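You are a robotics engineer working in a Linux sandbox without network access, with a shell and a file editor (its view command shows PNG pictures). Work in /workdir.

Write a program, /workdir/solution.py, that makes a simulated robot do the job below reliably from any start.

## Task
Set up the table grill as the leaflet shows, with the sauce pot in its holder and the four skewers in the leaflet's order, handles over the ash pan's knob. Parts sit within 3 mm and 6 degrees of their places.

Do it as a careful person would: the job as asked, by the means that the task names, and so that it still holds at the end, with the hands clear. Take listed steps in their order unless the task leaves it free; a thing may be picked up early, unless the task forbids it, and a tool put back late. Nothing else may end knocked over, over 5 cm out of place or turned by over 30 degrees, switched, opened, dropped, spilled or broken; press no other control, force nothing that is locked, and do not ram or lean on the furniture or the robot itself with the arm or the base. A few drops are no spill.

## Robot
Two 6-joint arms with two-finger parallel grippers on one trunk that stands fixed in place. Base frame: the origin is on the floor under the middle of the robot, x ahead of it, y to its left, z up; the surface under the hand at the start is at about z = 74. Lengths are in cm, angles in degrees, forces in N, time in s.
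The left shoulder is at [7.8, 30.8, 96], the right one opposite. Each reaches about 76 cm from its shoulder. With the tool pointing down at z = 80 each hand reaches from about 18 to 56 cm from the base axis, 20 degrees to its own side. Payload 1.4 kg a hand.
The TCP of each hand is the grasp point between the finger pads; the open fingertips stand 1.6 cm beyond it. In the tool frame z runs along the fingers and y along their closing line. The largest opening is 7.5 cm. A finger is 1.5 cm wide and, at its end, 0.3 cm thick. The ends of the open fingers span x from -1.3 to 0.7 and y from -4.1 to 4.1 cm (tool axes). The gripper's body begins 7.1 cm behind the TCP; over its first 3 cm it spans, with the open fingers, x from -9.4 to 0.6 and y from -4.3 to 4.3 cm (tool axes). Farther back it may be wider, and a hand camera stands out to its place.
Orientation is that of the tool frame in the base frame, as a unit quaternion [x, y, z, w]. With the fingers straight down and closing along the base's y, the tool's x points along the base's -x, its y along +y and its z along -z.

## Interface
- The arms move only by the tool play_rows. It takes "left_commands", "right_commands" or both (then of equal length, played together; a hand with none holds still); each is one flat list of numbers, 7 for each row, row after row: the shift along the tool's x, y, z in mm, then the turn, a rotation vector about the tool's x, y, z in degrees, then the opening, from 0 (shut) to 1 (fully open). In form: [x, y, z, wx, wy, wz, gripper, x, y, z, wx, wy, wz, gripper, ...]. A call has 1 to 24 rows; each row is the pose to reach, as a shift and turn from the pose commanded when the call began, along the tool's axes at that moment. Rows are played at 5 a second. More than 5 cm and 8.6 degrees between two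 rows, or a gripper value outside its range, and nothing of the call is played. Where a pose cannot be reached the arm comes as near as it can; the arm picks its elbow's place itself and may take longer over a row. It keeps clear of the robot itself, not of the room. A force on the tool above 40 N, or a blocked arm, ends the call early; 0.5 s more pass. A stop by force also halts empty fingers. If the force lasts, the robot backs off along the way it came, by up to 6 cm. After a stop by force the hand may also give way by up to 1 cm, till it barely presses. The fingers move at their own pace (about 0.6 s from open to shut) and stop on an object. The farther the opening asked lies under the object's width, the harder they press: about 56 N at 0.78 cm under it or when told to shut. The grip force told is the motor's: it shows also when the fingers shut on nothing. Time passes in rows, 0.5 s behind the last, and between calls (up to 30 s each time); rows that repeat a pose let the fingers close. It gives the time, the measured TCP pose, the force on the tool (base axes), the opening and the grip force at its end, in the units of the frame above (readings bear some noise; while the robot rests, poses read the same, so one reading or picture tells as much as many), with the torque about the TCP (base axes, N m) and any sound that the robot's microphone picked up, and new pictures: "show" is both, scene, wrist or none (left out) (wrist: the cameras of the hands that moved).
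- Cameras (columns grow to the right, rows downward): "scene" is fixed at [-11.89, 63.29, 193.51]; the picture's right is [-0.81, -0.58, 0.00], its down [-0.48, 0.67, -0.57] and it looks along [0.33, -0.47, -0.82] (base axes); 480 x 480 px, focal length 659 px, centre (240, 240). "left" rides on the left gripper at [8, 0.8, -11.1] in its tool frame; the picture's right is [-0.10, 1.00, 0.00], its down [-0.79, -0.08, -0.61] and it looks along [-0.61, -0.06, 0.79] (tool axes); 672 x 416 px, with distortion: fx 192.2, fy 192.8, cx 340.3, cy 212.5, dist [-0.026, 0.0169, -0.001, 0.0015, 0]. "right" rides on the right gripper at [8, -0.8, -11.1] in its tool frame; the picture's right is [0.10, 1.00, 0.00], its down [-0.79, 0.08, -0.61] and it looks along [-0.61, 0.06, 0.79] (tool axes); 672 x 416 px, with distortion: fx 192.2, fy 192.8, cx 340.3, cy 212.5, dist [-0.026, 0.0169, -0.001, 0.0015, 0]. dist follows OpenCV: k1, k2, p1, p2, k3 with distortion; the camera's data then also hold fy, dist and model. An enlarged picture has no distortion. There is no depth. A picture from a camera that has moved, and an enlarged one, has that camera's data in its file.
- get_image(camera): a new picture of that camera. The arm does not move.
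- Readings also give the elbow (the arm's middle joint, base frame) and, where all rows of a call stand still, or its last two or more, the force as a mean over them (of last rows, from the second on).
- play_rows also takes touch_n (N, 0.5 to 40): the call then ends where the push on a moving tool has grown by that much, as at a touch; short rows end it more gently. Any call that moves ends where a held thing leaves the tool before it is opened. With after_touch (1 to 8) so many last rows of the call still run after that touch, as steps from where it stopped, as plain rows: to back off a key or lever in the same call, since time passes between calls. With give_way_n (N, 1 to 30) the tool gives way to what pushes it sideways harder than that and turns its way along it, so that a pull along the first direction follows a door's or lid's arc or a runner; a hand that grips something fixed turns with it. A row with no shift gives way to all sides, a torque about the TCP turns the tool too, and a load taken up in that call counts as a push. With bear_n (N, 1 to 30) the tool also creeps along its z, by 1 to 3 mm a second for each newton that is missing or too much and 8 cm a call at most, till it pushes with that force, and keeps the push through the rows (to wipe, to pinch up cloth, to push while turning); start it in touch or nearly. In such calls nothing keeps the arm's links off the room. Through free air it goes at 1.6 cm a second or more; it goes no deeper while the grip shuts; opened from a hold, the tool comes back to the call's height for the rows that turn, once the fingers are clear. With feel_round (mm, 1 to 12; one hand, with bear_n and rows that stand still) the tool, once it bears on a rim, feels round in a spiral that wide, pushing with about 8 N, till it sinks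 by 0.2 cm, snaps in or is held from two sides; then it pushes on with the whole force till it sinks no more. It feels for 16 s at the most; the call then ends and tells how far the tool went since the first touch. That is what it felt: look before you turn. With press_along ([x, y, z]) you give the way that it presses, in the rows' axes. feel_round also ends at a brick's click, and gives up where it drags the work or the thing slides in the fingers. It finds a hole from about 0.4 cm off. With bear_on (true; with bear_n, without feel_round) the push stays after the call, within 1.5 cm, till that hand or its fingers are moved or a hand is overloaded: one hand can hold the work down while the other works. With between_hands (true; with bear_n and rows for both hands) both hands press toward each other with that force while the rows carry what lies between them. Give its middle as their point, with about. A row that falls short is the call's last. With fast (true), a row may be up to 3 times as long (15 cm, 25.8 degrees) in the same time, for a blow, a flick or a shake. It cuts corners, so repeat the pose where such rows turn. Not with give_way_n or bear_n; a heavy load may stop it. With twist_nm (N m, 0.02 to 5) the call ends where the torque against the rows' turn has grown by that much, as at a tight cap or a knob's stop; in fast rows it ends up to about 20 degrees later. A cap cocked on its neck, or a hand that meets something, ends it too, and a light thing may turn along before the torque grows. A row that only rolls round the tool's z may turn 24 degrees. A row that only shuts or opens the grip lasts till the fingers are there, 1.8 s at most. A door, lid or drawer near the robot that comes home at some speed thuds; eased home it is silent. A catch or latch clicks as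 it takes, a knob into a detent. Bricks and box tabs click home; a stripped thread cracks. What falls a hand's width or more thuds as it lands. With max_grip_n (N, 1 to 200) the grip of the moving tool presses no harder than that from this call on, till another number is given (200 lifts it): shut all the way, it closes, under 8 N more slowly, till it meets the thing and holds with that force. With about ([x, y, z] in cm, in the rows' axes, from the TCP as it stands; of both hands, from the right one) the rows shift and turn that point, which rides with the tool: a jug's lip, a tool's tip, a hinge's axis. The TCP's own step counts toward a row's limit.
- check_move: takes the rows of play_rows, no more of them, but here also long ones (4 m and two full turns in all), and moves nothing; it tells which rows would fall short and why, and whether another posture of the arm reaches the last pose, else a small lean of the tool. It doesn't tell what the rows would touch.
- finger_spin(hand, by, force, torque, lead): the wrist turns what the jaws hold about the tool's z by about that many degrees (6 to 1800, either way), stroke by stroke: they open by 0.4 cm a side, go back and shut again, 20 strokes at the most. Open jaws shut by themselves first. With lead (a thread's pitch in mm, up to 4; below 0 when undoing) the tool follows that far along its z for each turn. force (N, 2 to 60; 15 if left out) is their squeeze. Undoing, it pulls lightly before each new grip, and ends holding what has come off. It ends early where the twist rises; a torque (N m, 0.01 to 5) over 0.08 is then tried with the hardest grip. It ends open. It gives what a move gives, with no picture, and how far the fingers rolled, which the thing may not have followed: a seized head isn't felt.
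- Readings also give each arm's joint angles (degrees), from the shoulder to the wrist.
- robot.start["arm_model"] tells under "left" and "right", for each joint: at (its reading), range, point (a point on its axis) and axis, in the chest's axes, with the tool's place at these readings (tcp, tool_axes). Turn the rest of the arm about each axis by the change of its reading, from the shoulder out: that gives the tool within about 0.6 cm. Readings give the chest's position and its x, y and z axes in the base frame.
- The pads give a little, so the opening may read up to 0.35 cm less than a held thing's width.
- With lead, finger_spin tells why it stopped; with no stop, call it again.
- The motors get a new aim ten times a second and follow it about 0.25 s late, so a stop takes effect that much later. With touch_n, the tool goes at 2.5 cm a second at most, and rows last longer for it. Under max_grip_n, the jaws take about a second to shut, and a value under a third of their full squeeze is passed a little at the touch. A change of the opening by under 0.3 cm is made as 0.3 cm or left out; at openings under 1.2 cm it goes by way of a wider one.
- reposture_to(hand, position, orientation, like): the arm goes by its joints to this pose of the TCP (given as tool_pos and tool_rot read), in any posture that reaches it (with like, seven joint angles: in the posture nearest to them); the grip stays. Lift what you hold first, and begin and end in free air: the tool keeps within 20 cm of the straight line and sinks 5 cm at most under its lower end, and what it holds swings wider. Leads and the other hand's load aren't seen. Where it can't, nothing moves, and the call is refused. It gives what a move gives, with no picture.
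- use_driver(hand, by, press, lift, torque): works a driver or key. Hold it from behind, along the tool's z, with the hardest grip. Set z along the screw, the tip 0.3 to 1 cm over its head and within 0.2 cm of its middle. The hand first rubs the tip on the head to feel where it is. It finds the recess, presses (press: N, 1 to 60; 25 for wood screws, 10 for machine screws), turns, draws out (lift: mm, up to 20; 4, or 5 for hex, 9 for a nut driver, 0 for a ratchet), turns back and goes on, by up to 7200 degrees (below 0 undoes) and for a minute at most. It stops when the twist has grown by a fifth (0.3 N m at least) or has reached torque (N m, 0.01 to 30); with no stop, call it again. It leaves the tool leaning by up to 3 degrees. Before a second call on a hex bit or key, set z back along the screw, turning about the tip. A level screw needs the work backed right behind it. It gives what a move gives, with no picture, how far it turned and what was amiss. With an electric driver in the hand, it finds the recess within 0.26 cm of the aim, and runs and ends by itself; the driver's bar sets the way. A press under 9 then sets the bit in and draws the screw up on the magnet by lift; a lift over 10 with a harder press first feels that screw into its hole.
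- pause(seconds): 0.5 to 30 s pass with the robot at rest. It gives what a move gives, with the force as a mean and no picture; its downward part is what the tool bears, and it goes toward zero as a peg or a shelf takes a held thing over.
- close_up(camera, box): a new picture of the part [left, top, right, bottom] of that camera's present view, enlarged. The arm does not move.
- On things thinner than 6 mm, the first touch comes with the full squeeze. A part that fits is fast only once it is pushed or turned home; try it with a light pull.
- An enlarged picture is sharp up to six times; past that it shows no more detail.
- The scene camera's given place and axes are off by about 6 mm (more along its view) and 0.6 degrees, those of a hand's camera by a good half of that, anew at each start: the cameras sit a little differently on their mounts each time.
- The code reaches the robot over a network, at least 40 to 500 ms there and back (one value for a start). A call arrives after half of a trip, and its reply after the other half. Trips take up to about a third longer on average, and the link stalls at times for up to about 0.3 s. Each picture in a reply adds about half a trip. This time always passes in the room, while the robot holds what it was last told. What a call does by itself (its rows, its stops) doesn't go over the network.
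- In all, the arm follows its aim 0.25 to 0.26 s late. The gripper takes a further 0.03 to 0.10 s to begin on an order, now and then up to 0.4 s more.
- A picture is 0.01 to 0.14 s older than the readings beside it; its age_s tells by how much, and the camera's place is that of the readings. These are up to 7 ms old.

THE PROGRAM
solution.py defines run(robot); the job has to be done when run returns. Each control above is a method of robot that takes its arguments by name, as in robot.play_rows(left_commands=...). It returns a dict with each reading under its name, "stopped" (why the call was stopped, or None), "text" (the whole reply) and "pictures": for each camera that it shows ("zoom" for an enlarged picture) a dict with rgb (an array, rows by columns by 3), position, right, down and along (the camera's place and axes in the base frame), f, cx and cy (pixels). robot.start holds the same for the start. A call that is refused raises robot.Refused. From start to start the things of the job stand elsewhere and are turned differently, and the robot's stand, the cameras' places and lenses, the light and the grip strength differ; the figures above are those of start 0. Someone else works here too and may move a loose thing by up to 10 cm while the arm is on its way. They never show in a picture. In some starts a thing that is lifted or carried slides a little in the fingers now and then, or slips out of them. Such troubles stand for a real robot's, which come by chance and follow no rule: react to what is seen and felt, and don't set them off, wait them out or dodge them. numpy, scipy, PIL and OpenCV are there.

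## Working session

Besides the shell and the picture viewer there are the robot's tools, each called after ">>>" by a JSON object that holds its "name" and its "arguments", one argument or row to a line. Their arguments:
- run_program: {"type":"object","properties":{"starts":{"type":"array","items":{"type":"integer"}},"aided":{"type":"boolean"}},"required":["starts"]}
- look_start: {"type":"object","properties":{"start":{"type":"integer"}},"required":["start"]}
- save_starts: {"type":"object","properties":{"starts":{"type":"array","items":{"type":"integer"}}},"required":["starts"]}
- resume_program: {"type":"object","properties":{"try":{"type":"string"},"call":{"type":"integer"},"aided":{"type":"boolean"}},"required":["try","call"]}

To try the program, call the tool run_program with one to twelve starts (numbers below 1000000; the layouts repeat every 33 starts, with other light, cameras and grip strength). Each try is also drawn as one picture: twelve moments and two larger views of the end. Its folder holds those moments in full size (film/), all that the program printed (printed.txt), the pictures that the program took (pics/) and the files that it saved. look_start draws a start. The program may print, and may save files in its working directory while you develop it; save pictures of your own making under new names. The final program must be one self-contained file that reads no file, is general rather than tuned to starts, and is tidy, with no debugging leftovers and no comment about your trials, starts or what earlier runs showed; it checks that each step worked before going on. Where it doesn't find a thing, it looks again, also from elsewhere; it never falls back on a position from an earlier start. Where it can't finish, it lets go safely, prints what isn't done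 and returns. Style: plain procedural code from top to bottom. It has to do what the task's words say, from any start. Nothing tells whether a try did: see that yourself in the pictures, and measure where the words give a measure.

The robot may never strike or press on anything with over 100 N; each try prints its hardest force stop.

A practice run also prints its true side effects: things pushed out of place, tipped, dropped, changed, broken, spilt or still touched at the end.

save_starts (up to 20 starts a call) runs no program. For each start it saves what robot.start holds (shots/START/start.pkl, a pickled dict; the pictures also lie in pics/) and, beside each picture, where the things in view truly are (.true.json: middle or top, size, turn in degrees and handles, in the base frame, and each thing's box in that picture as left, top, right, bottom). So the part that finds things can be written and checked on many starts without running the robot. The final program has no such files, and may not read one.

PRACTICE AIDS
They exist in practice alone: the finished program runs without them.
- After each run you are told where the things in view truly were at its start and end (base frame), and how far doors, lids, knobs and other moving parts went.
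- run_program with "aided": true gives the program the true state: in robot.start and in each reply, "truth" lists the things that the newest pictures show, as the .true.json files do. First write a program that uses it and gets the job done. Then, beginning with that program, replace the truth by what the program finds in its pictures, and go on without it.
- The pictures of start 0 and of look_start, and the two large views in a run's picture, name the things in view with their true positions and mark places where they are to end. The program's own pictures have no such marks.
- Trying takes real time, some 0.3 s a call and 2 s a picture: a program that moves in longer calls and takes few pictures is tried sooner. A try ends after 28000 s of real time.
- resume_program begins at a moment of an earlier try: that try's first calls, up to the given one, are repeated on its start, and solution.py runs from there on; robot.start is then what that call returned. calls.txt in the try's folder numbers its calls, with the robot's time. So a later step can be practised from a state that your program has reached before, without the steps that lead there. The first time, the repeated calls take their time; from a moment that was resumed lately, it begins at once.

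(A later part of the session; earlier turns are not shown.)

```bash
cd /workdir && sed -n 2378,2533p solution.py; cat runs/047_start370/printed.txt
```

```text
def new_job(robot):
    """All that the program knows: of the things, of its hands and cameras, and of how far the job has come."""
    start = robot.start
    job = SimpleNamespace(robot=robot, reply=start, on={}, place={}, lost=set(), unsure=set(), handled=set(), on_edge={}, order=None,
                          table=None, views=[], wood={}, grasp={}, last_seen_at={}, travelled=set(SIDE), attempt=None, chores=0,
                          settled=set(), checked=set(), steps_left=MOST_STEPS)
    job.placings = dict.fromkeys(THINGS, 0)
    job.setbacks = {name: np.zeros((2, len(grasps))) for name, grasps in GRASPS.items()}
    job.aim = {hand: read_pose(start, hand) for hand in SIDE}
    job.opening = {hand: 7.5 for hand in SIDE}
    job.error = {hand: np.zeros(12) for hand in SIDE}
    job.doubt = {hand: np.diag(ERROR_AT_FIRST ** 2) for hand in SIDE}
    job.mount = {hand: inv(job.aim[hand]) @ given_pose(start["pictures"][hand]) for hand in SIDE}
    job.lens = {hand: {"f": shot["f"], "centre": np.array([shot["cx"], shot["cy"]]), "size": np.array(shot["rgb"].shape[1::-1])}
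                for hand, shot in start["pictures"].items()}
    return job


def find_all(job):
    """Find every thing, the part of the table that they surely have under them, and the skewers' order."""
    for sideways in (26, 14, 36):
        job.views = job.views or survey(job, sideways)
    if not job.views:
        raise RuntimeError("the grill is not to be found")
    for name in THINGS:
        if name not in job.place and not enter(job, job.views, name):
            search(job, name)
    corners = np.vstack([carry(where(job, name), SHAPES[name]["corners"]) for name in job.place if name not in ("leaflet", *FOODS)])
    job.table = corners[:, 0].min() - 2, corners[:, 0].max(), corners[:, 1].min() - 2, corners[:, 1].max() + 2
    job.order = read_order(job, job.views)


def bring(job, name):
    """Take a part one step further toward its place."""
    for hand in SIDE:
        if held_by(job, hand) not in (None, name):
            return put_away(job, hand)
    for food in FOODS[::-1]:
        if job.on[food] == "grill" and name in RAILS:
            return take_off(job, food)
    if job.grasp[job.on[name]]["edgewise"] if job.on[name] in SIDE else toppled(name, where(job, name)):
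        return raise_rail(job, name)
    if name == "ash pan" and job.on[name] == "grill":
        return push_pan(job)
    nearly = job.on[name] == "grill" and np.all(np.abs(misplacement(job, name)) < (0.8, 0.8, 0.5, 20))
    if nearly and (job.placings[name] % 3 or job.on_edge.get(name)):
        return straighten(job, name)
    if name == "ash pan" and job.on[name] is None and ready_grill(job, name):
        return None
    cost, hand, grasp, seat, spot = route(job, name)
    if np.isfinite(cost):
        pick(job, hand, name, grasp)
        if seat is None:
            return set_down(job, hand, spot)
        return slide_in_pan(job, hand, seat) if name == "ash pan" else lower_into(job, hand, "grill", seat)
    far = name == "grate" and job.on[name] is None and not np.isfinite(lifting_costs(job, name, ["grill"]).min())
    if job.on[name] is None and not far and ready_grill(job, name):
        return None
    if name == "grate" and job.on[name] is None:
        return draw_grate(job)
    if job.on[name] not in ("grill", *SIDE):
        job.lost.update(with_load(job, job.on[name] or name))
    raise RuntimeError(f"the {name} cannot be brought to its place")


def inspect(job):
    """Look over the grill, so that a part that was disturbed after its placing is noticed and done again."""
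    covered = ["grate"] * (RAILS[0] in job.settled) + list(RAILS) * (FOODS[0] in job.settled)
    parts = doubted = [name for name in PARTS if name in {"grate", *job.settled} and name not in covered]
    job.unsure.update(doubted)
    for turn in range(3):
        hand, T = viewpoint(job, carry(where(job, "grill"), (0, -3, 9)), turn)
        go(job, hand, T)
        seen = look(job, hand, ["grill", *doubted])
        doubted = [name for name in doubted if name not in seen]
        if set(doubted) <= {"ash pan"}:
            break
    for name in set(doubted) - {"ash pan"}:
        lose(job, name)
    job.settled -= {name for name in parts if not seated(job, name, 0.06)}


def next_step(job):
    """Do the next thing that the job needs. Returns whether there was one."""
    if job.order is None:
        find_all(job)
    job.settled -= job.lost - set(with_load(job, "grill"))
    job.settled -= {name for name in RAILS if not seated(job, name, 0.2) and "grill" not in job.lost}
    name = next((name for name in PARTS if name not in job.settled), None)
    needed = ("grill", *RACKS, *PARTS) if name == "ash pan" else ("grill", job.on.get(name), name)
    lost = [thing for thing in needed if thing in job.lost]
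    if lost:
        search(job, lost[0])
    elif name not in job.checked and (name in (FOODS[0], None) or name == "grate" and job.on[name] == "grill"):
        inspect(job)
        job.checked.add(name)
    elif name and seated(job, name):
        job.settled.add(name)
    elif name:
        job.checked -= {"grate", None}
        bring(job, name)
    else:
        return False
    return True


def recover(job):
    """After a setback: mark the grasp that was tried, let the grill go, draw both hands up and put a troublesome load down."""
    if job.attempt:
        name, hand, number = job.attempt
        job.setbacks[name][list(SIDE).index(hand), number] += 2
    for name in set(PARTS) - job.settled:
        job.placings[name] += job.on.get(name) == "grill"
    for hand in SIDE:
        if held_by(job, hand) == "grill":
            let_go(job, hand, None, resting(where(job, "grill")))
        if tool_pose(job, hand)[2, 3] < TABLE + 20:
            glide(job, hand, shift(0, 0, 5) @ tool_pose(job, hand), 0.4)
        if held_by(job, hand) and not job.attempt:
            put_away(job, hand)


def clear_hand(job, hand):
    """Leave a hand empty and out of the way."""
    if held_by(job, hand) and not tried(job, put_away, hand) and held_by(job, hand):
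        lay_down(job, hand)
    stand_by(job, hand)


def tried(job, action, *arguments, **options):
    """Run an action and tell whether it went through; a setback is printed."""
    try:
        action(job, *arguments, **options)
    except (RuntimeError, ValueError, LookupError, job.robot.Refused) as setback:
        print("Setback:", setback)
        return False
    return True


def work(job):
    while job.steps_left > 0:
        job.attempt, job.steps_left = None, job.steps_left - 1
        if not next_step(job):
            return


def run(robot):
    job = new_job(robot)
    for _ in range(MOST_SETBACKS):
        if tried(job, work):
            break
        tried(job, recover)
    for hand in sorted(SIDE, key=lambda hand: held_by(job, hand) is None):
        tried(job, clear_hand, hand)
    undone = [name for name in PARTS if name not in job.settled]
    print("Not in place: " + ", ".join(undone) if undone else "The grill is set up.")
Setback: the ash pan has slipped out of the fingers
Setback: the grate is not seen where it was
Setback: the sausage has slipped out of the fingers
Setback: the sausage has slipped out of the fingers
Setback: the sausage cannot be brought to its place
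Setback: the sausage cannot be brought to its place
Setback: the sausage cannot be brought to its place
Setback: the sausage cannot be brought to its place
Setback: the sausage cannot be brought to its place
Setback: the sausage cannot be brought to its place
Setback: the sausage cannot be brought to its place
Setback: the sausage cannot be brought to its place
Setback: the sausage cannot be brought to its place
Setback: the sausage cannot be brought to its place
Setback: the sausage cannot be brought to its place
Setback: the sausage cannot be brought to its place
Setback: the sausage cannot be brought to its place
Setback: the sausage cannot be brought to its place
Not in place: sausage, maize, pepper, cheese
```

```bash
cd /workdir && sed -n 600,634p solution.py; sed -n 866,990p solution.py; sed -n 1779,1818p solution.py; sed -n 1127,1190p solution.py
```

```text
#
# job.on[name] is what carries a thing: None for the table, another thing or a hand; job.place[name] is its pose on that.
# A view holds the pictures that a hand took from one pose, with the pose that the tool is thought to have had.

def where(job, name):
    carrier = job.on[name]
    if carrier is None:
        return job.place[name]
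    return (tool_pose(job, carrier) if carrier in SIDE else where(job, carrier)) @ job.place[name]


def put(job, name, carrier, place):
    job.on[name], job.place[name] = carrier, place


def with_load(job, name):
    """A thing and all that it carries."""
    return [name] + [n for other in job.on if job.on[other] == name for n in with_load(job, other)]


def resting(T):
    return flat(T[0, 3], T[1, 3], yaw_of(T))


def lose(job, name):
    """Note that a thing is no longer where it was thought to be; it is to be sought round that place."""
    put(job, name, None, resting(where(job, name)))
    job.lost.update(with_load(job, name))
    job.unsure.add(name)


def blockers_of(job, view, leave=()):
    return [(view["cover"], view["tool"])] + [(SHAPES[n], where(job, n)) for n in job.place if n not in leave and n not in job.lost]


        found.append((votes.max(), T))
    return [(T, T) for _, T in sorted(found, key=lambda trial: -trial[0])[:count]]


def locate(job, views, name, guesses, carrier=None):
    """The guesses that the pictures bear out, each with its mark and the fitted poses.

    Each guess is a pose that the pictures suggest and the nearest pose in which the thing could rest.
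    """
    trials, known = [], (dict(job.on), dict(job.place))
    for T, resting in guesses:
        put(job, name, carrier, resting if carrier is None else inv(where(job, carrier)) @ resting)
        start = {n: T @ inv(resting) @ where(job, n) for n in with_load(job, name)}
        poses, shares = match(job, views, [name], (0.8, 0.8, 0.6, 0.5, 0.4, 0.3, 0.2, 0.2), start)
        share, length = shares.get(name, (0, 0))
        colour = colour_share(job, [{**view, "tool": poses[k]} for k, view in enumerate(views)], name, poses[name])
        mark = share + 0.5 * colour + 0.15 * np.log(share * length / SHAPES[name]["outline"] / 10 + 1e-6)
        legible = name == "leaflet" and best_reading(views, poses[name])[0] < 3
        least = 0.54 if name in RAILS else 0.45 if name == "skewer rest" else 0.5
        if legible or share > least and colour > 0.25 and length > (400 if name in ("leaflet", *RAILS) else 100):
            trials.append(SimpleNamespace(mark=mark + legible, share=share, poses=poses, base=carrier))
    job.on, job.place = known
    return trials


def steadied(views, doubt=1.0):
    return [{**view, "guess": view["tool"], "slack": np.repeat([0.2, 0.5], 3) * doubt, "ignore": None} for view in views]


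def table_seeds(job, name, near=None):
    """Poses in which a thing may stand or lie on the table, anywhere or near a known place; the leaflet stands behind the rest."""
    xs, ys = np.arange(20, 90, 1.5), np.arange(-84, 50, 1.5)
    if near is not None:
        xs, ys = xs[np.abs(xs - near[0, 3]) < 16], ys[np.abs(ys - near[1, 3]) < 16]
    if name == "leaflet":
        others = [where(job, other)[1, 3] for other in job.place]
        return flats(np.arange(54, 100, 2.0), np.arange(min(others) - 16, max(others) + 1, 2.0), np.arange(-135, -44, 9))
    yaws = [0] if name == "pot" else np.arange(0, 180 if name in ("grate", "rail stand") else 360, 15)
    return flats(xs, ys, yaws, TABLE + (1.4 if name in FOODS else 0))


def anchor(job, views):
    """Correct the hands' first views by the grill; it tells how each camera stands to the table and to the other one."""
    found = []
    for view in views:
        guesses = candidates(job, [view], "grill", table_seeds(job, "grill"), (-6, -3, 0, 3, 6))
        guesses += [(T @ spin(2, 180), resting @ spin(2, 180)) for T, resting in guesses[:1]]
        marked = [(trial.mark, trial.poses) for trial in locate(job, [view], "grill", guesses)]
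        found.append((max(marked + [(0, None)], key=lambda pair: pair[0]), view))
    (_, best), _ = max(found, key=lambda pair: pair[0][0])
    good = []
    for (mark, poses), view in found:
        if mark > 0.8:
            same = min((best["grill"] @ spin(2, a) for a in (0, 180)), key=lambda T: gap(T, poses["grill"])[1])
            if np.all(np.array(gap(same, poses["grill"])) < (12, 15)):
                put(job, "grill", None, best["grill"])
                view["tool"] = same @ inv(poses["grill"]) @ poses[0]
                good.append(view)
    return good


def plainly_seen(share, length):
    """Whether enough of a thing's edges are matched to trust its fitted pose; a mere glimpse may fit in the wrong place."""
    return share > 0.5 and length > 600


def improve(job, views, spreads=(0.5, 0.4, 0.3, 0.2)):
    poses, shares = match(job, views, [name for name in job.place if name not in job.lost], spreads)
    adopt(job, views, poses, [name for name in shares if plainly_seen(*shares[name])])


def seats_on(job, name, base):
    """The free poses in which the grill, the rail stand or the skewer rest can bear a part."""
    tipped = ((0, 0), (1.8, 0), (3.6, 0), (4.6, 14), (6.2, 12.5), (7.8, 10))
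    seats = {("ash pan", "grill"): [shift(0, -6.5, 1.4) @ spin(0, tilt) @ shift(0, -out, 0) for out, tilt in tipped],
             ("grate", "grill"): [shift(0, 0, 4.58) @ spin(2, a) for a in (0, 180)],
             ("pot", "grill"): [shift(16, 0, 5.0) @ spin(2, a) for a in range(0, 360, 30)],
             ("rail", "grill"): [shift(0, y, 7.0) @ spin(2, a) for y in (-5, 5) for a in (0, 180)],
             ("rail", "rail stand"): [shift(0, y, 0.4) @ spin(2, a) for y in (-2.2, 2.2) for a in (0, 180)],
             ("skewer", "grill"): [shift(x, 0, 11.8) for x in SLOTS],
             ("skewer", "skewer rest"): [spin(2, a) @ shift(x, 0, 3.3) for x in SLOTS for a in (0, 180)]}
    kind, alike = ("rail", RAILS) if name in RAILS else ("skewer", FOODS) if name in FOODS else (name, ())
    taken = [job.place[n][:3, 3] for n in alike if n != name and job.on.get(n) == base]
    return [T for T in seats.get((kind, base), []) if all(np.linalg.norm(T[:3, 3] - p) > 2 for p in taken)]


def enter(job, views, name, near=None, least=0.0):
    """Search the views for a thing and enter it among the known things: in the seats that it may have, on the table and,
    once it has been handled, leaning on others.

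    From afar the grill's wall passes for a rail, so a rail is sought there only once it has been carried there. A rack or the
    grill looks much alike from both sides and is taken to face as it did.
    """
    trials, steady = [], steadied(views)
    delivered = name in job.handled
    if name in RAILS and delivered and not job.placings[name]:
        delivered = near is not None and gap(near, where(job, "grill"))[0] < 15
    for base in (*RACKS, "grill") if delivered else RACKS:
        if base in job.place and seats_on(job, name, base):
            seats = where(job, base) @ np.array(seats_on(job, name, base))
            if name in RAILS:
                seats = seats[::2]
            else:
                seats = seats[np.argsort(-colour_votes(job, views, name, seats, 100))[:6 if name == "ash pan" else 2]]
            trials += locate(job, steady, name, zip(seats, seats), base)
    fallen = name in job.handled and near is not None and name in ("ash pan", "grate", *FOODS)
    if name not in RAILS and (not trials or fallen and max(trial.share for trial in trials) < 0.7):
        known = [(near, near)] * (name in RACKS and near is not None)
        trials += locate(job, steady, name, known + candidates(job, views, name, table_seeds(job, name, near)))
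    if fallen and not any(trial.share > 0.7 for trial in trials):
        trials += locate(job, steady, name, propped_candidates(job, views, name, near))
    if name in RAILS and name in job.handled and near is not None and not any(trial.share > 0.72 for trial in trials):
        for seeds, count in ((toppled_seeds(job, name, near), 4), (where(job, "rail stand") @ PERCHES, 2)):
            trials += [trial for trial in locate(job, steady, name, face_candidates(views, name, seeds, count)) if trial.share > 0.67]
    trials = [trial for trial in trials if trial.share > least]
    if trials:
        best = max(trials, key=lambda trial: trial.mark + 0.08 * (name in RAILS and trial.base is not None))
        T = best.poses[name] if best.base is None else inv(best.poses[best.base]) @ best.poses[name]
        turned = name in (*RACKS, "grill") and name in job.place and gap(T, job.place[name])[1] > 90
        put(job, name, best.base, T @ spin(2, 180 * turned))
        job.lost.discard(name)
        improve(job, views)
    return bool(trials)


def seek(job, views, name, least=0.0):
    """Search the views for a lost thing near its last place, and for what it carried; least is the share of edges it must show."""
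    if enter(job, views, name, where(job, name), least):
        job.lost -= set(with_load(job, name))
    return name in job.place and name not in job.lost


def viewpoint(job, target, turn=0):
    """The hand and the tool's pose for a good view of a point on the table; turn picks among several."""
    hand = "left" if (target[1] > -4) != (turn % 3 == 2 and abs(target[1]) < 25) else "right"
    hand = OTHER[hand] if held_by(job, hand) else hand
    away = unit(np.r_[target[:2] - [6, 30 * SIDE[hand]], 0])
    tools = np.array([aimed(hand, np.r_[(target - away * back)[:2], z], tilt, (0, 30, 0, -30)[turn % 4])
                      for back in np.arange(-4, 40, 4.0) for z in (96, 100, 104) for tilt in (0, 10, 20, 30)])
    seen = (np.linalg.inv(tools @ job.mount[hand]) @ np.r_[target, 1])[:, :3]
    cost = np.abs(seen[:, 1] / seen[:, 2] + 0.33) * 8 + np.abs(np.linalg.norm(seen, axis=1) - 36) / 8 + reach_cost(job, hand, tools, 0)
    cost[headroom(job, hand, tools, 4) < 3] = np.inf
    return hand, tools[cost.argmin()]


def search(job, name):
    """Look for a thing from several sides: round its last place if it had one, and else all over the table."""
    last = [where(job, name)[:3, 3] * [1, 1, 0] + [0, 0, TABLE]] * 3 if name in job.place else []
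    all_over = [np.array([x, y, TABLE]) for x, y in ((45, -45), (45, -8), (45, 30), (65, 15), (65, -30), (30, -20))]
    for turn, target in enumerate(last + all_over):
        hand, T = viewpoint(job, target, turn if turn < len(last) else 0)
        job.opening[hand] = 7.5
        go(job, hand, T)
        view = take_view(job, hand, TILES)
        register(job, view, view["pictures"])
        improve(job, [view])
        learn_error(job, view)
        if 0 < turn < len(last) and job.on[name] in RACKS:
            seek(job, [view], job.on[name], 0.62)
        if enter(job, [view], name) if turn >= len(last) else seek(job, [view], name):
            job.lost -= set(with_load(job, name))
            return
    raise RuntimeError(f"the {name} is not to be found")


def grasp_costs(job, name, poses, grids=None, opening="opening"):
    """The cost of each hand's each grasp on a thing in each of these poses, among what the grids hold."""
    costs = np.full((2, len(GRASPS[name]), len(poses)), np.inf)
    for k, grasp in enumerate(GRASPS[name]):
        if grasp["edgewise"] != toppled(name, poses[0]):
            continue
        held = job.on[name] in SIDE and job.grasp[job.on[name]]["number"] == k
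        tools = poses @ (inv(job.place[name]) if held else grasp["pose"])
        costs[:, k] = [reach_cost(job, hand, tools, spare=3 * (opening == "release" and not held)) + grasp["cost"] / 2 for hand in SIDE]
        some = np.isfinite(costs[:, k]).any(0)
        if grids is not None and some.any():
            costs[:, k, some] += crowding(grids, shift(0, 0, 0.8 * grasp["edgewise"]) @ tools[some], grasp[opening])
    return costs


# ---------------------------------------------------------------- where the parts belong, and how they get there

PAN_STOP, PAN_START = 3.7, 13.4


def seats_for(job, name):
    """The poses on the grill in which a part is in its place."""
    if name in FOODS:
        return [shift(SLOTS[job.order.index(name)], 0, 11.8)]
    return seats_on(job, name, "grill")[:1 if name == "ash pan" else None]


def nearest_seat(job, name):
    """The seat that a part on the grill is closest to."""
    T = job.place[name]
    seats = [seat @ spin(2, yaw_of(inv(seat) @ T)) for seat in seats_for(job, name)] if name == "pot" else seats_for(job, name)
    return min(seats, key=lambda seat: np.dot(gap(seat, T), (1, 0.05)))


def seat_costs(job, name, grills, seat, grids=None):
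    """The cost of each hand's each grasp for bringing a part to a seat, for each of these poses of the grill."""
    if name != "ash pan":
        return grasp_costs(job, name, grills @ seat, grids, "release")
    return np.maximum(*(grasp_costs(job, name, grills @ shift(0, -out, 0.3) @ seat, grids, "release") for out in (PAN_STOP, PAN_START)))


def lifting_costs(job, name, leave=()):
    """The cost of each hand's each grasp on a thing as it stands; of a held thing, only the present grasp is to be had."""
    hand = job.on[name]
    if hand not in SIDE:
        return grasp_costs(job, name, where(job, name)[None], surroundings(standing(job, [name, *leave])))[..., 0] + job.setbacks[name]
    costs = np.full(job.setbacks[name].shape, np.inf)
    costs[list(SIDE).index(hand), job.grasp[hand]["number"]] = 0
    return costs


def seating_costs(job, name, grill):
    """The costs for each hand, grasp and seat, with the grill in this pose."""
    load = with_load(job, "grill")
    grids = surroundings([(n, grill @ inv(where(job, "grill")) @ T if n in load else T) for n, T in standing(job, [name])])
    costs = [seat_costs(job, name, grill[None], seat, grids) for seat in seats_for(job, name)]
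    return np.concatenate(costs, 2) + job.setbacks[name][..., None]


def cheapest(costs):
    """The least cost, and the hand, the grasp's number and any further index that go with it."""
    side, *rest = np.unravel_index(costs.argmin(), costs.shape)
    return costs.min(), list(SIDE)[side], *rest
```

```bash
cd /workdir && ls dev | tr '\n' ' '; echo; cat dev/x_mid.py; echo ------; cat dev/x_route.py; echo ------; ls runs/047_start370 runs/048_start370; tail -n +1 runs/047_start370/calls.txt | wc -l; grep -n "" runs/047_start370/calls.txt | sed -n '1,5p'; cat runs/048_start370/printed.txt | head -60
```

```text
__pycache__ base.py build.py cal.pkl cal.py cal2.py cal3.pkl cal3.py col.py cons.py det.py dims.py dims2.py drift.py e1.py e2.py e3.py ed.py errs.py exp_pull.py exp_rail.py fin.py final_v1.py final_v2.py final_v3.py fing.py fixres.py greplay.py gtest.py hy.py judge.py k0.py kin.py lay.py lay2.py lays.pkl lean.py lib.py measure.py mklay.py mkres.py mont.py mot0.py mot1.py moved.py plan.py py sheet.py show.py show2.py show3.py show4.py sim.py skstat.py src_bak1 src_bak10 src_bak11 src_bak12 src_bak13 src_bak14 src_bak15 src_bak2 src_bak3 src_bak4 src_bak5 src_bak6 src_bak7 src_bak8 src_bak9 t.py tips.py top.py tr.sh trace.py v1.py v2.py v3.py v4.py v5.py v6.py x_body.py x_dith.py x_drop.py x_hyst.py x_mid.py x_rail.py x_route.py x_stop.py x_survey.py 
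# development only: take up a half-done job whose sausage has just been dropped near the rest
_find=find_all
def find_all(job):
    job.handled |= set(PARTS[:5])
    for n in PARTS[:5]: job.placings[n]=1
    job.views=survey(job,26)
    put(job,'sausage',None,flat(47,-38,-87)); job.lost.add('sausage'); job.handled.add('sausage'); job.unsure.add('sausage')
    _find(job)
    job.settled |= set(PARTS[:5]); job.checked.add('sausage')
    TRACE('TEXT on',job.on)
_route=route
def route(job,name):
    T=where(job,name)
    TRACE('TEXT route',name,job.on[name],carry(T,SHAPES[name]['middle']),to_six(T)[3:],'plain',grasp_costs(job,name,T[None],surroundings(standing(job,[name]))).min(),'all',lifting_costs(job,name).min())
    return _route(job,name)
------
# development only: trace the skewers' routes
_route=route
def route(job,name):
    if name in FOODS:
        T=where(job,name)
        TRACE('TEXT route',name,job.on[name],carry(T,SHAPES[name]['middle']),to_six(T)[3:],'plain',grasp_costs(job,name,T[None],surroundings(standing(job,[name]))).min(),'all',lifting_costs(job,name).min())
    return _route(job,name)
------
runs/047_start370:
calls.txt
film
film.png
pics
printed.txt
solution.py

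runs/048_start370:
calls.txt
film
film.png
look1.pkl
look10.pkl
look11.pkl
look12.pkl
look13.pkl
look14.pkl
look15.pkl
look16.pkl
look17.pkl
look18.pkl
look19.pkl
look2.pkl
look20.pkl
look21.pkl
look22.pkl
look23.pkl
look24.pkl
look25.pkl
look26.pkl
look27.pkl
look28.pkl
look29.pkl
look3.pkl
look30.pkl
look31.pkl
look32.pkl
look33.pkl
look34.pkl
look35.pkl
look36.pkl
look37.pkl
look38.pkl
look39.pkl
look4.pkl
look40.pkl
look41.pkl
look42.pkl
look43.pkl
look44.pkl
look5.pkl
look6.pkl
look7.pkl
look8.pkl
look9.pkl
pics
printed.txt
solution.py
state_100.pkl
state_129.pkl
state_135.pkl
state_142.pkl
state_161.pkl
state_170.pkl
state_181.pkl
state_192.pkl
state_201.pkl
state_234.pkl
state_241.pkl
state_246.pkl
state_254.pkl
state_287.pkl
state_294.pkl
state_299.pkl
state_306.pkl
state_352.pkl
state_361.pkl
state_368.pkl
state_374.pkl
state_381.pkl
state_406.pkl
state_412.pkl
state_448.pkl
state_476.pkl
state_482.pkl
state_519.pkl
state_525.pkl
state_536.pkl
state_544.pkl
state_591.pkl
state_600.pkl
state_611.pkl
state_619.pkl
state_94.pkl
survey.pkl
trace.txt
580
1:1 5.4 s play_rows
2:2 7.9 s play_rows
3:3 13.0 s play_rows
4:4 16.7 s play_rows
5:5 16.8 s close_up
Setback: the pot is not seen where it was
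Setback: the pot is not seen where it was
Setback: the pot is not seen where it was
Setback: the pot is not seen where it was
Setback: the pot is not seen where it was
Setback: the pot is not seen where it was
Setback: the pot is not seen where it was
Setback: the pot is not seen where it was
Setback: the pot is not seen where it was
Setback: the pot is not seen where it was
Setback: the pot is not seen where it was
Setback: the fingers do not get round the grill
Setback: the fingers do not get round the grill
Setback: the pot is not seen where it was
Setback: the pot is not seen where it was
Setback: the pot is not seen where it was
Setback: the pot is not seen where it was
Setback: the pot is not seen where it was
Not in place: pot, sausage, maize, pepper, cheese
```

```bash
cd /workdir && sed -n 1244,1388p solution.py; sed -n 1939,2010p solution.py
```

```text
def built_up(name, grill):
    """The grill in this pose with the tall parts that it bears when the named one is due, as (name, pose) pairs."""
    tall = [(RAILS[0], shift(0, -5, 7)), (RAILS[1], shift(0, 5, 7)), ("pot", shift(16, 0, 5))]
    return [("grill", grill)] + [(part, grill @ T) for part, T in tall if PARTS.index(part) < PARTS.index(name) and name not in RAILS]


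def working_costs(job, grills):
    """How hard each part is to bring in for each of these poses of the grill: from where it is, and once it is set down anew."""
    work, middle, live = {}, flat(85, 0, 0), np.ones(len(grills), bool)
    for name in PARTS:
        if job.on[name] == "grill" or not live.any():
            continue
        grids, costs = surroundings(built_up(name, middle)), []
        free = lifting_costs(job, name, ["grill"])
        lifting = np.repeat(free[..., None], live.sum(), 2)
        if job.on[name] not in SIDE:
            beside = middle @ np.linalg.inv(grills[live]) @ where(job, name)
            near = np.linalg.norm(beside[:, :2, 3] - middle[:2, 3], axis=1) < 36
            for k in np.flatnonzero(np.isfinite(free).any(0) & near.any()):
                lifting[:, k, near] += crowding(grids, beside[near] @ GRASPS[name][k]["pose"], GRASPS[name][k]["opening"])
        again = np.inf if name in RAILS else SECOND_GRASP + 3 * (name in FOODS) + (lifting.min((0, 1)) if np.isfinite(free).any() else 0)
        for seat in seats_for(job, name)[:1 if name == "pot" else None]:
            held = middle @ (shift(0, -PAN_STOP, 0.3) if name == "ash pan" else np.eye(4)) @ seat
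            tight = np.array([crowding(grids, (held @ grasp["pose"])[None], grasp["release"]) for grasp in GRASPS[name]])
            seating = seat_costs(job, name, grills[live], seat) + tight
            anew = 1.5 * seating.min((0, 1))
            pairs = (lifting.min(1) + seating.min(1)).min(0) if name == "pot" else (lifting + seating).min((0, 1))
            costs.append((np.minimum(pairs, anew + again), anew))
        work[name] = np.full((2, len(grills)), np.inf)
        work[name][:, live] = np.reshape(costs, (-1, 2, 2, live.sum())).min(1).mean(0) if name in RAILS else np.min(costs, 0)
        live &= np.isfinite(work[name][int(job.on[name] is None)])
    return work


def grill_ways(job, loose):
    """Some cheap ways for the grill for each choice of loose things to clear away, as (cost, those things, its poses)."""
    here, (x0, x1, _, _) = where(job, "grill"), job.table
    axes = [here[k, 3] + 2.0 * np.arange(min((low - here[k, 3]) // 2, 0), max((high - here[k, 3]) // 2, 0) + 1)
            for k, low, high in ((0, 34, 60), (1, -36, 14))] + [yaw_of(here) + np.arange(0, 360, 10.0)]
    grills = flats(*axes)
    number = np.arange(len(grills)).reshape([len(axis) for axis in axes])
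    start = number[np.abs(axes[0] - here[0, 3]).argmin(), np.abs(axes[1] - here[1, 3]).argmin(), 0]
    low, high, lane = (spread_out(grills, points) for points in (GRILL_LOW, GRILL_HIGH, LANE))
    rooms, lanes = {}, {}
    for name in ["fixed"] + loose:
        heights = relief(standing(job, loose + ["grill"]) if name == "fixed" else [(name, where(job, name))])
        clear = distances(heights > TABLE + 0.1)
        room = np.minimum(under(clear, low).min(1), under(distances(heights > TABLE + 3.5), high).min(1))
        if name == "fixed":
            room = np.minimum(room, np.minimum(low[..., 0].min(1) - x0 + 2.5, x1 + 6 - low[..., 0].max(1)))
        rooms[name] = np.where(room >= min(1.6, max(room[start] - 0.3, 0.1)), room, 0)
        lanes[name] = (under(clear, lane).min(1) > 1.2) | (name == "ash pan") | (job.on["ash pan"] == "grill")
    ends = np.zeros(number.shape, bool)
    ends[np.unravel_index(start, number.shape)[0] % 2::2, np.unravel_index(start, number.shape)[1] % 2::2, ::2] = True
    ends = ends.ravel() & (rooms["fixed"] > 0) & lanes["fixed"]
    costs = working_costs(job, grills[ends])
    steps = []
    for i, j, k in itertools.product((-1, 0, 1), repeat=3):
        a = number[max(-i, 0):len(axes[0]) - max(i, 0), max(-j, 0):len(axes[1]) - max(j, 0)]
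        b = np.roll(number, (-i, -j, -k), (0, 1, 2))[max(-i, 0):len(axes[0]) - max(i, 0), max(-j, 0):len(axes[1]) - max(j, 0)]
        steps.append(np.c_[a.ravel(), b.ravel(), np.full(a.size, 0.2 * np.sqrt(i * i + j * j + k * k) + 1e-6)])
    steps = np.vstack(steps)
    a, b = steps[:, 0].astype(int), steps[:, 1].astype(int)
    ways = []
    for cleared in (c for count in range(len(loose) + 1) for c in itertools.combinations(loose, count)):
        kept = [name for name in rooms if name not in cleared]
        room, work = np.min([rooms[name] for name in kept], 0), np.full(len(grills), np.inf)
        work[ends] = sum(cost[int(name in cleared)] for name, cost in costs.items())
        tight, free = np.maximum(4 - room, 0), room[b] > 0
        graph = csr_matrix((steps[free, 2] * (1 + tight[b[free]]), (a[free], b[free])), (len(grills),) * 2)
        length, before = dijkstra(graph, indices=start, return_predecessors=True)
        cost = np.where(np.all([lanes[name] for name in kept], 0), work + length + (length > 0) * (5 + 4 * job.chores + tight), np.inf)
        cost += sum((3 if name == "pot" else 6) + 6 * job.chores for name in cleared)
        for end in set(best_apart(grills, -cost, 6, 5, 25)) & set(np.flatnonzero(np.isfinite(cost))):
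            way = [end]
            while way[-1] != start:
                way.append(before[way[-1]])
            ways.append((cost[end], cleared, grills[way[::-1]]))
    return sorted(ways, key=lambda way: way[0])


def swept(way):
    """The cells that the grill passes over on its way, with the lane that the ash pan needs at its end."""
    taken = np.zeros(CELLS, np.uint8)
    for points in [*spread_out(way, GRILL_LOW), *spread_out(way, GRILL_HIGH), carry(way[-1], LANE)]:
        cv2.fillConvexPoly(taken, cv2.convexHull(np.rint((points[:, :2] - CORNER)[:, ::-1] / CELL).astype(np.int32)), 1)
    return distances(taken > 0) < 1.2


def route(job, name):
    """The cheapest way for a part to its seat, as its cost, the hand, the grasp, and the seat or else a spot to grasp it anew."""
    seating = seating_costs(job, name, where(job, "grill"))
    cost, hand, k, seat = cheapest(lifting_costs(job, name)[..., None] + seating)
    if cost > SECOND_GRASP and name not in RAILS:
        detour, other, grasp, spot = parking(job, name, seating)
        if detour + SECOND_GRASP < cost:
            return detour + SECOND_GRASP, other, grasp, None, spot
    return cost, hand, GRASPS[name][k], seats_for(job, name)[seat], None


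def grill_plan(job):
    """The grill's way and the moves that clear it, each as (name, hand, grasp, spot); None if there is none."""
    loose = [name for name in PARTS if job.on[name] is None and name not in job.lost and np.isfinite(lifting_costs(job, name).min())]
    least, best, known = np.inf, None, job.place
    for total, cleared, way in grill_ways(job, loose)[:30]:
        job.place, moves = dict(known), []
        for name in sorted(cleared, key=lambda name: SHAPES[name]["radius"]):
            if total < least:
                grids = surroundings(built_up(name, way[-1]))
                seating = np.concatenate([seat_costs(job, name, way[-1:], seat, grids) for seat in seats_for(job, name)], 2)
                cost, hand, grasp, job.place[name] = parking(job, name, np.minimum(seating, 3 * SECOND_GRASP), way)
                moves.append((name, hand, grasp, job.place[name]))
                total += cost / 2
        job.place["grill"] = way[-1]
        if total < least and job.on["ash pan"] != "grill":
            total += min(route(job, "ash pan")[0], 60) / 2
        if total < least:
            least, best = total, (way, moves)
    job.place = known
    return best


def plan_aside(job):
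    """A plan that only draws the grill a little away from the loose things that it keeps the hands from; None if there is none."""
    hemmed = [name for name in PARTS if job.on[name] is None
              and lifting_costs(job, name, ["grill"]).min() < np.inf == lifting_costs(job, name).min()]
    here, clear = where(job, "grill"), distances(relief(standing(job, ["grill"])) > TABLE + 0.1)
    for end in sorted(nudged(here, 7.5, 24), key=lambda T: np.dot(gap(here, T), (1, 0.25))) if hemmed else ():
        way = np.array([here, *between(here, end, 2, 10)])
        room = under(clear, spread_out(way, np.vstack([GRILL_LOW, GRILL_HIGH]))).min(1)
        if room[-1] > 1.5 and room.min() >= min(room[0] - 0.3, 1.5) and len(way) > 2:
            grids = [surroundings(standing(job, [name, "grill"]) + built_up(name, end)) for name in hemmed]
            if all(grasp_costs(job, name, where(job, name)[None], grid).min() < 2 for name, grid in zip(hemmed, grids)):
                return way, []
    return None


# ---------------------------------------------------------------- moving the arms
#
# job.aim[hand] is the pose last commanded. The joints stick within a band round their command; rocking the command across
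# that band, by FRICTION degrees either way, makes them follow its middle.

FRICTION = np.array([0.45, 1.2, -1.0, -0.85, 0.62, 0.6])
EMPTY = 0.08

def check_hold(job, hand):
    """A load that has slid so far that the fingers hold a thinner part of it is about to fall."""
    name = held_by(job, hand)
    if name and job.reply[hand + "_opening"] < job.grasp[hand]["width"] - 1:
        lay_down(job, hand)
        raise RuntimeError(f"the {name} has slid in the fingers")


def watch(job, hand, focus):
    """Look, and make sure that the things in focus are where they should be."""
    check_hold(job, hand)
    job.unsure.update(name for name in focus if job.on[name] == "grill" and name != "grate")
    seen = look(job, hand, focus)
    for name in focus:
        if name not in seen and job.on[name] != hand:
            if job.on[name] == "grill":
                lose(job, name)
            raise RuntimeError(f"the {name} is not seen where it was")


def failed_grasp(job, name, trouble):
    """A grasp has failed. A thing on the table or in a rack is to be sought anew, as it may only seem to be in that place."""
    if job.on[name] not in ("grill", *SIDE):
        job.lost.update(with_load(job, name))
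    return RuntimeError(f"the fingers {trouble} the {name}")


def close_on(job, hand, name, grasp):
    job.opening[hand], job.grasp[hand], job.attempt = grasp["opening"], grasp, (name, hand, grasp["number"])
    go(job, hand, goal(job, hand, name, grasp["pose"], 7))
    watch(job, hand, [name])
    home_in(job, hand, name, grasp["pose"], 3.6, (0.4, 0.7), 2)
    rise = max(TABLE + 0.6 - carry(goal(job, hand, name, grasp["pose"]), finger_points(grasp["opening"]))[:, 2].min(), 0)
    if home_in(job, hand, name, grasp["pose"], rise, (0.22, 0.35)).max() > 0.7:
        raise failed_grasp(job, name, "do not get round")
    if grasp["edgewise"]:
        glide(job, hand, goal(job, hand, name, grasp["pose"], -0.5))
    grip(job, hand, name, grasp)


def grip(job, hand, name, grasp):
    """Shut the fingers on a thing, and check by their opening that they have it."""
    off = to_six(inv(tool_pose(job, hand)) @ where(job, name) @ grasp["pose"])
    width = set_fingers(job, hand, 0, 18 if name == "pot" else 60)
    if not max(grasp["width"] - 0.5, EMPTY) < width < grasp["width"] + 0.35:
        set_fingers(job, hand, grasp["opening"])
        raise failed_grasp(job, name, "did not get")
    put(job, name, hand, from_six(off * [1, 0, 1, 0, 1, 0]) @ inv(grasp["pose"]))
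    job.handled.add(name)


def pick(job, hand, name, grasp):
    if job.on[name] != hand:
        close_on(job, hand, name, grasp)
        glide(job, hand, shift(0, 0, 3.5) @ tool_pose(job, hand), 0.25)
        check_hold(job, hand)


def let_go(job, hand, base, T):
    """Open the fingers, with the load at the pose T on a base thing, and draw the hand up."""
    name = held_by(job, hand)
    put(job, name, base, T)
    job.unsure.add(name)
    job.placings[name] += base == "grill"
    job.on_edge[name] = False
    set_fingers(job, hand, job.grasp[hand]["release"])
    glide(job, hand, shift(0, 0, 4.5) @ tool_pose(job, hand), 0.4)
    set_fingers(job, hand, 7.5)
    if name not in look(job, hand, [name, base] if base else [name]) and job.on[name] == base:
        lose(job, name)
```

```bash
cd /workdir && ls -lt /tmp/*.py /tmp/*.txt | head -12; cat dev/py; echo; cat dev/build.py; echo -----; ls runs/047_start370/pics | sed -n '1,6p;$p'; ls runs/047_start370/pics | grep -E '^5[3-7]' | grep png | tr '\n' ' '; sed -n '455,520p' runs/047_start370/calls.txt | tr '\n' ';'
```

```text
-rw-r--r-- 1 agent agent  881 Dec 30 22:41 /tmp/e.py
-rw-r--r-- 1 agent agent  922 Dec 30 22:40 /tmp/w3.py
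-rw-r--r-- 1 agent agent 2188 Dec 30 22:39 /tmp/m47.txt
-rw-r--r-- 1 agent agent 1150 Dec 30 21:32 /tmp/w2.py
-rw-r--r-- 1 agent agent 1371 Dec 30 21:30 /tmp/w.py
-rw-r--r-- 1 agent agent 1318 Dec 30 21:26 /tmp/v.py
-rw-r--r-- 1 agent agent 2415 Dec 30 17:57 /tmp/m43.txt
-rw-r--r-- 1 agent agent  232 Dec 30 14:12 /tmp/d2.py
-rw-r--r-- 1 agent agent 1034 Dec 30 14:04 /tmp/s.py
-rw-r--r-- 1 agent agent  274 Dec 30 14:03 /tmp/d.py
-rw-r--r-- 1 agent agent 1924 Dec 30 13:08 /tmp/m39.txt
-rw-r--r-- 1 agent agent 3387 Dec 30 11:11 /tmp/gr.txt
#!/bin/bash
cd /workdir/dev; OMP_NUM_THREADS=1 PYTHONPATH=/workdir/dev:$PYTHONPATH exec python3 "$@"

import glob,sys,re
final='final' in sys.argv
parts=[open(f).read().strip('\n') for f in sorted(glob.glob('/workdir/src/*.py'))]
extra=[a for a in sys.argv[1:] if a.endswith('.py')]
s='\n\n\n'.join(parts)+'\n'
if final: s=''.join(l for l in s.splitlines(True) if 'TRACE' not in l)
else: s+='\n\n'+open('/workdir/dev/trace.py').read()+''.join('\n'+open(f).read() for f in extra)
s=re.sub(r'\n{4,}','\n\n\n',s)
compile(s,'s','exec');open('/workdir/solution.py','w').write(s);print(len(s.splitlines()),'lines')
-----
000_left.json
000_left.png
000_right.json
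000_right.png
000_scene.json
000_scene.png
632_zoom.png
530_right.png 531_zoom.png 541_right.png 542_zoom.png 543_zoom.png 546_right.png 547_zoom.png 549_right.png 550_zoom.png 552_right.png 553_zoom.png 563_right.png 564_zoom.png 565_zoom.png 568_right.png 569_zoom.png 570_zoom.png 573_right.png 574_zoom.png 575_zoom.png 578_right.png 579_zoom.png 455 1043.2 s play_rows;456 1044.7 s play_rows;457 1050.2 s play_rows;458 1051.0 s play_rows;459 1052.3 s play_rows;460 1052.5 s get_image;461 1052.7 s close_up;462 1053.0 s close_up;463 1059.0 s play_rows;464 1061.9 s play_rows;465 1065.7 s play_rows;466 1065.9 s get_image;467 1066.1 s close_up;468 1066.4 s close_up;469 1073.0 s play_rows;470 1074.4 s play_rows;471 1078.1 s play_rows;472 1078.3 s get_image;473 1078.5 s close_up;474 1083.9 s play_rows;475 1084.0 s get_image;476 1084.3 s close_up;477 1089.5 s play_rows;478 1093.1 s play_rows;479 1096.6 s play_rows;480 1096.7 s get_image;481 1097.0 s close_up;482 1098.7 s play_rows;483 1104.1 s play_rows;484 1105.6 s play_rows;485 1108.1 s play_rows;486 1113.5 s play_rows;487 1114.6 s play_rows;488 1118.5 s play_rows;489 1122.2 s play_rows;490 1122.3 s get_image;491 1122.5 s close_up;492 1122.8 s close_up;493 1128.5 s play_rows;494 1132.2 s play_rows;495 1132.3 s get_image;496 1132.6 s close_up;497 1137.8 s play_rows;498 1138.0 s get_image;499 1138.3 s close_up;500 1143.5 s play_rows;501 1143.6 s get_image;502 1143.9 s close_up;503 1145.6 s play_rows;504 1151.1 s play_rows;505 1152.4 s play_rows;506 1156.1 s play_rows;507 1161.6 s play_rows;508 1162.7 s play_rows;509 1165.8 s play_rows;510 1169.5 s play_rows;511 1169.6 s get_image;512 1169.8 s close_up;513 1170.1 s close_up;514 1177.2 s play_rows;515 1180.8 s play_rows;516 1181.0 s get_image;517 1181.2 s close_up;518 1181.5 s close_up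;519 1188.1 s play_rows;520 1191.8 s play_rows;
```

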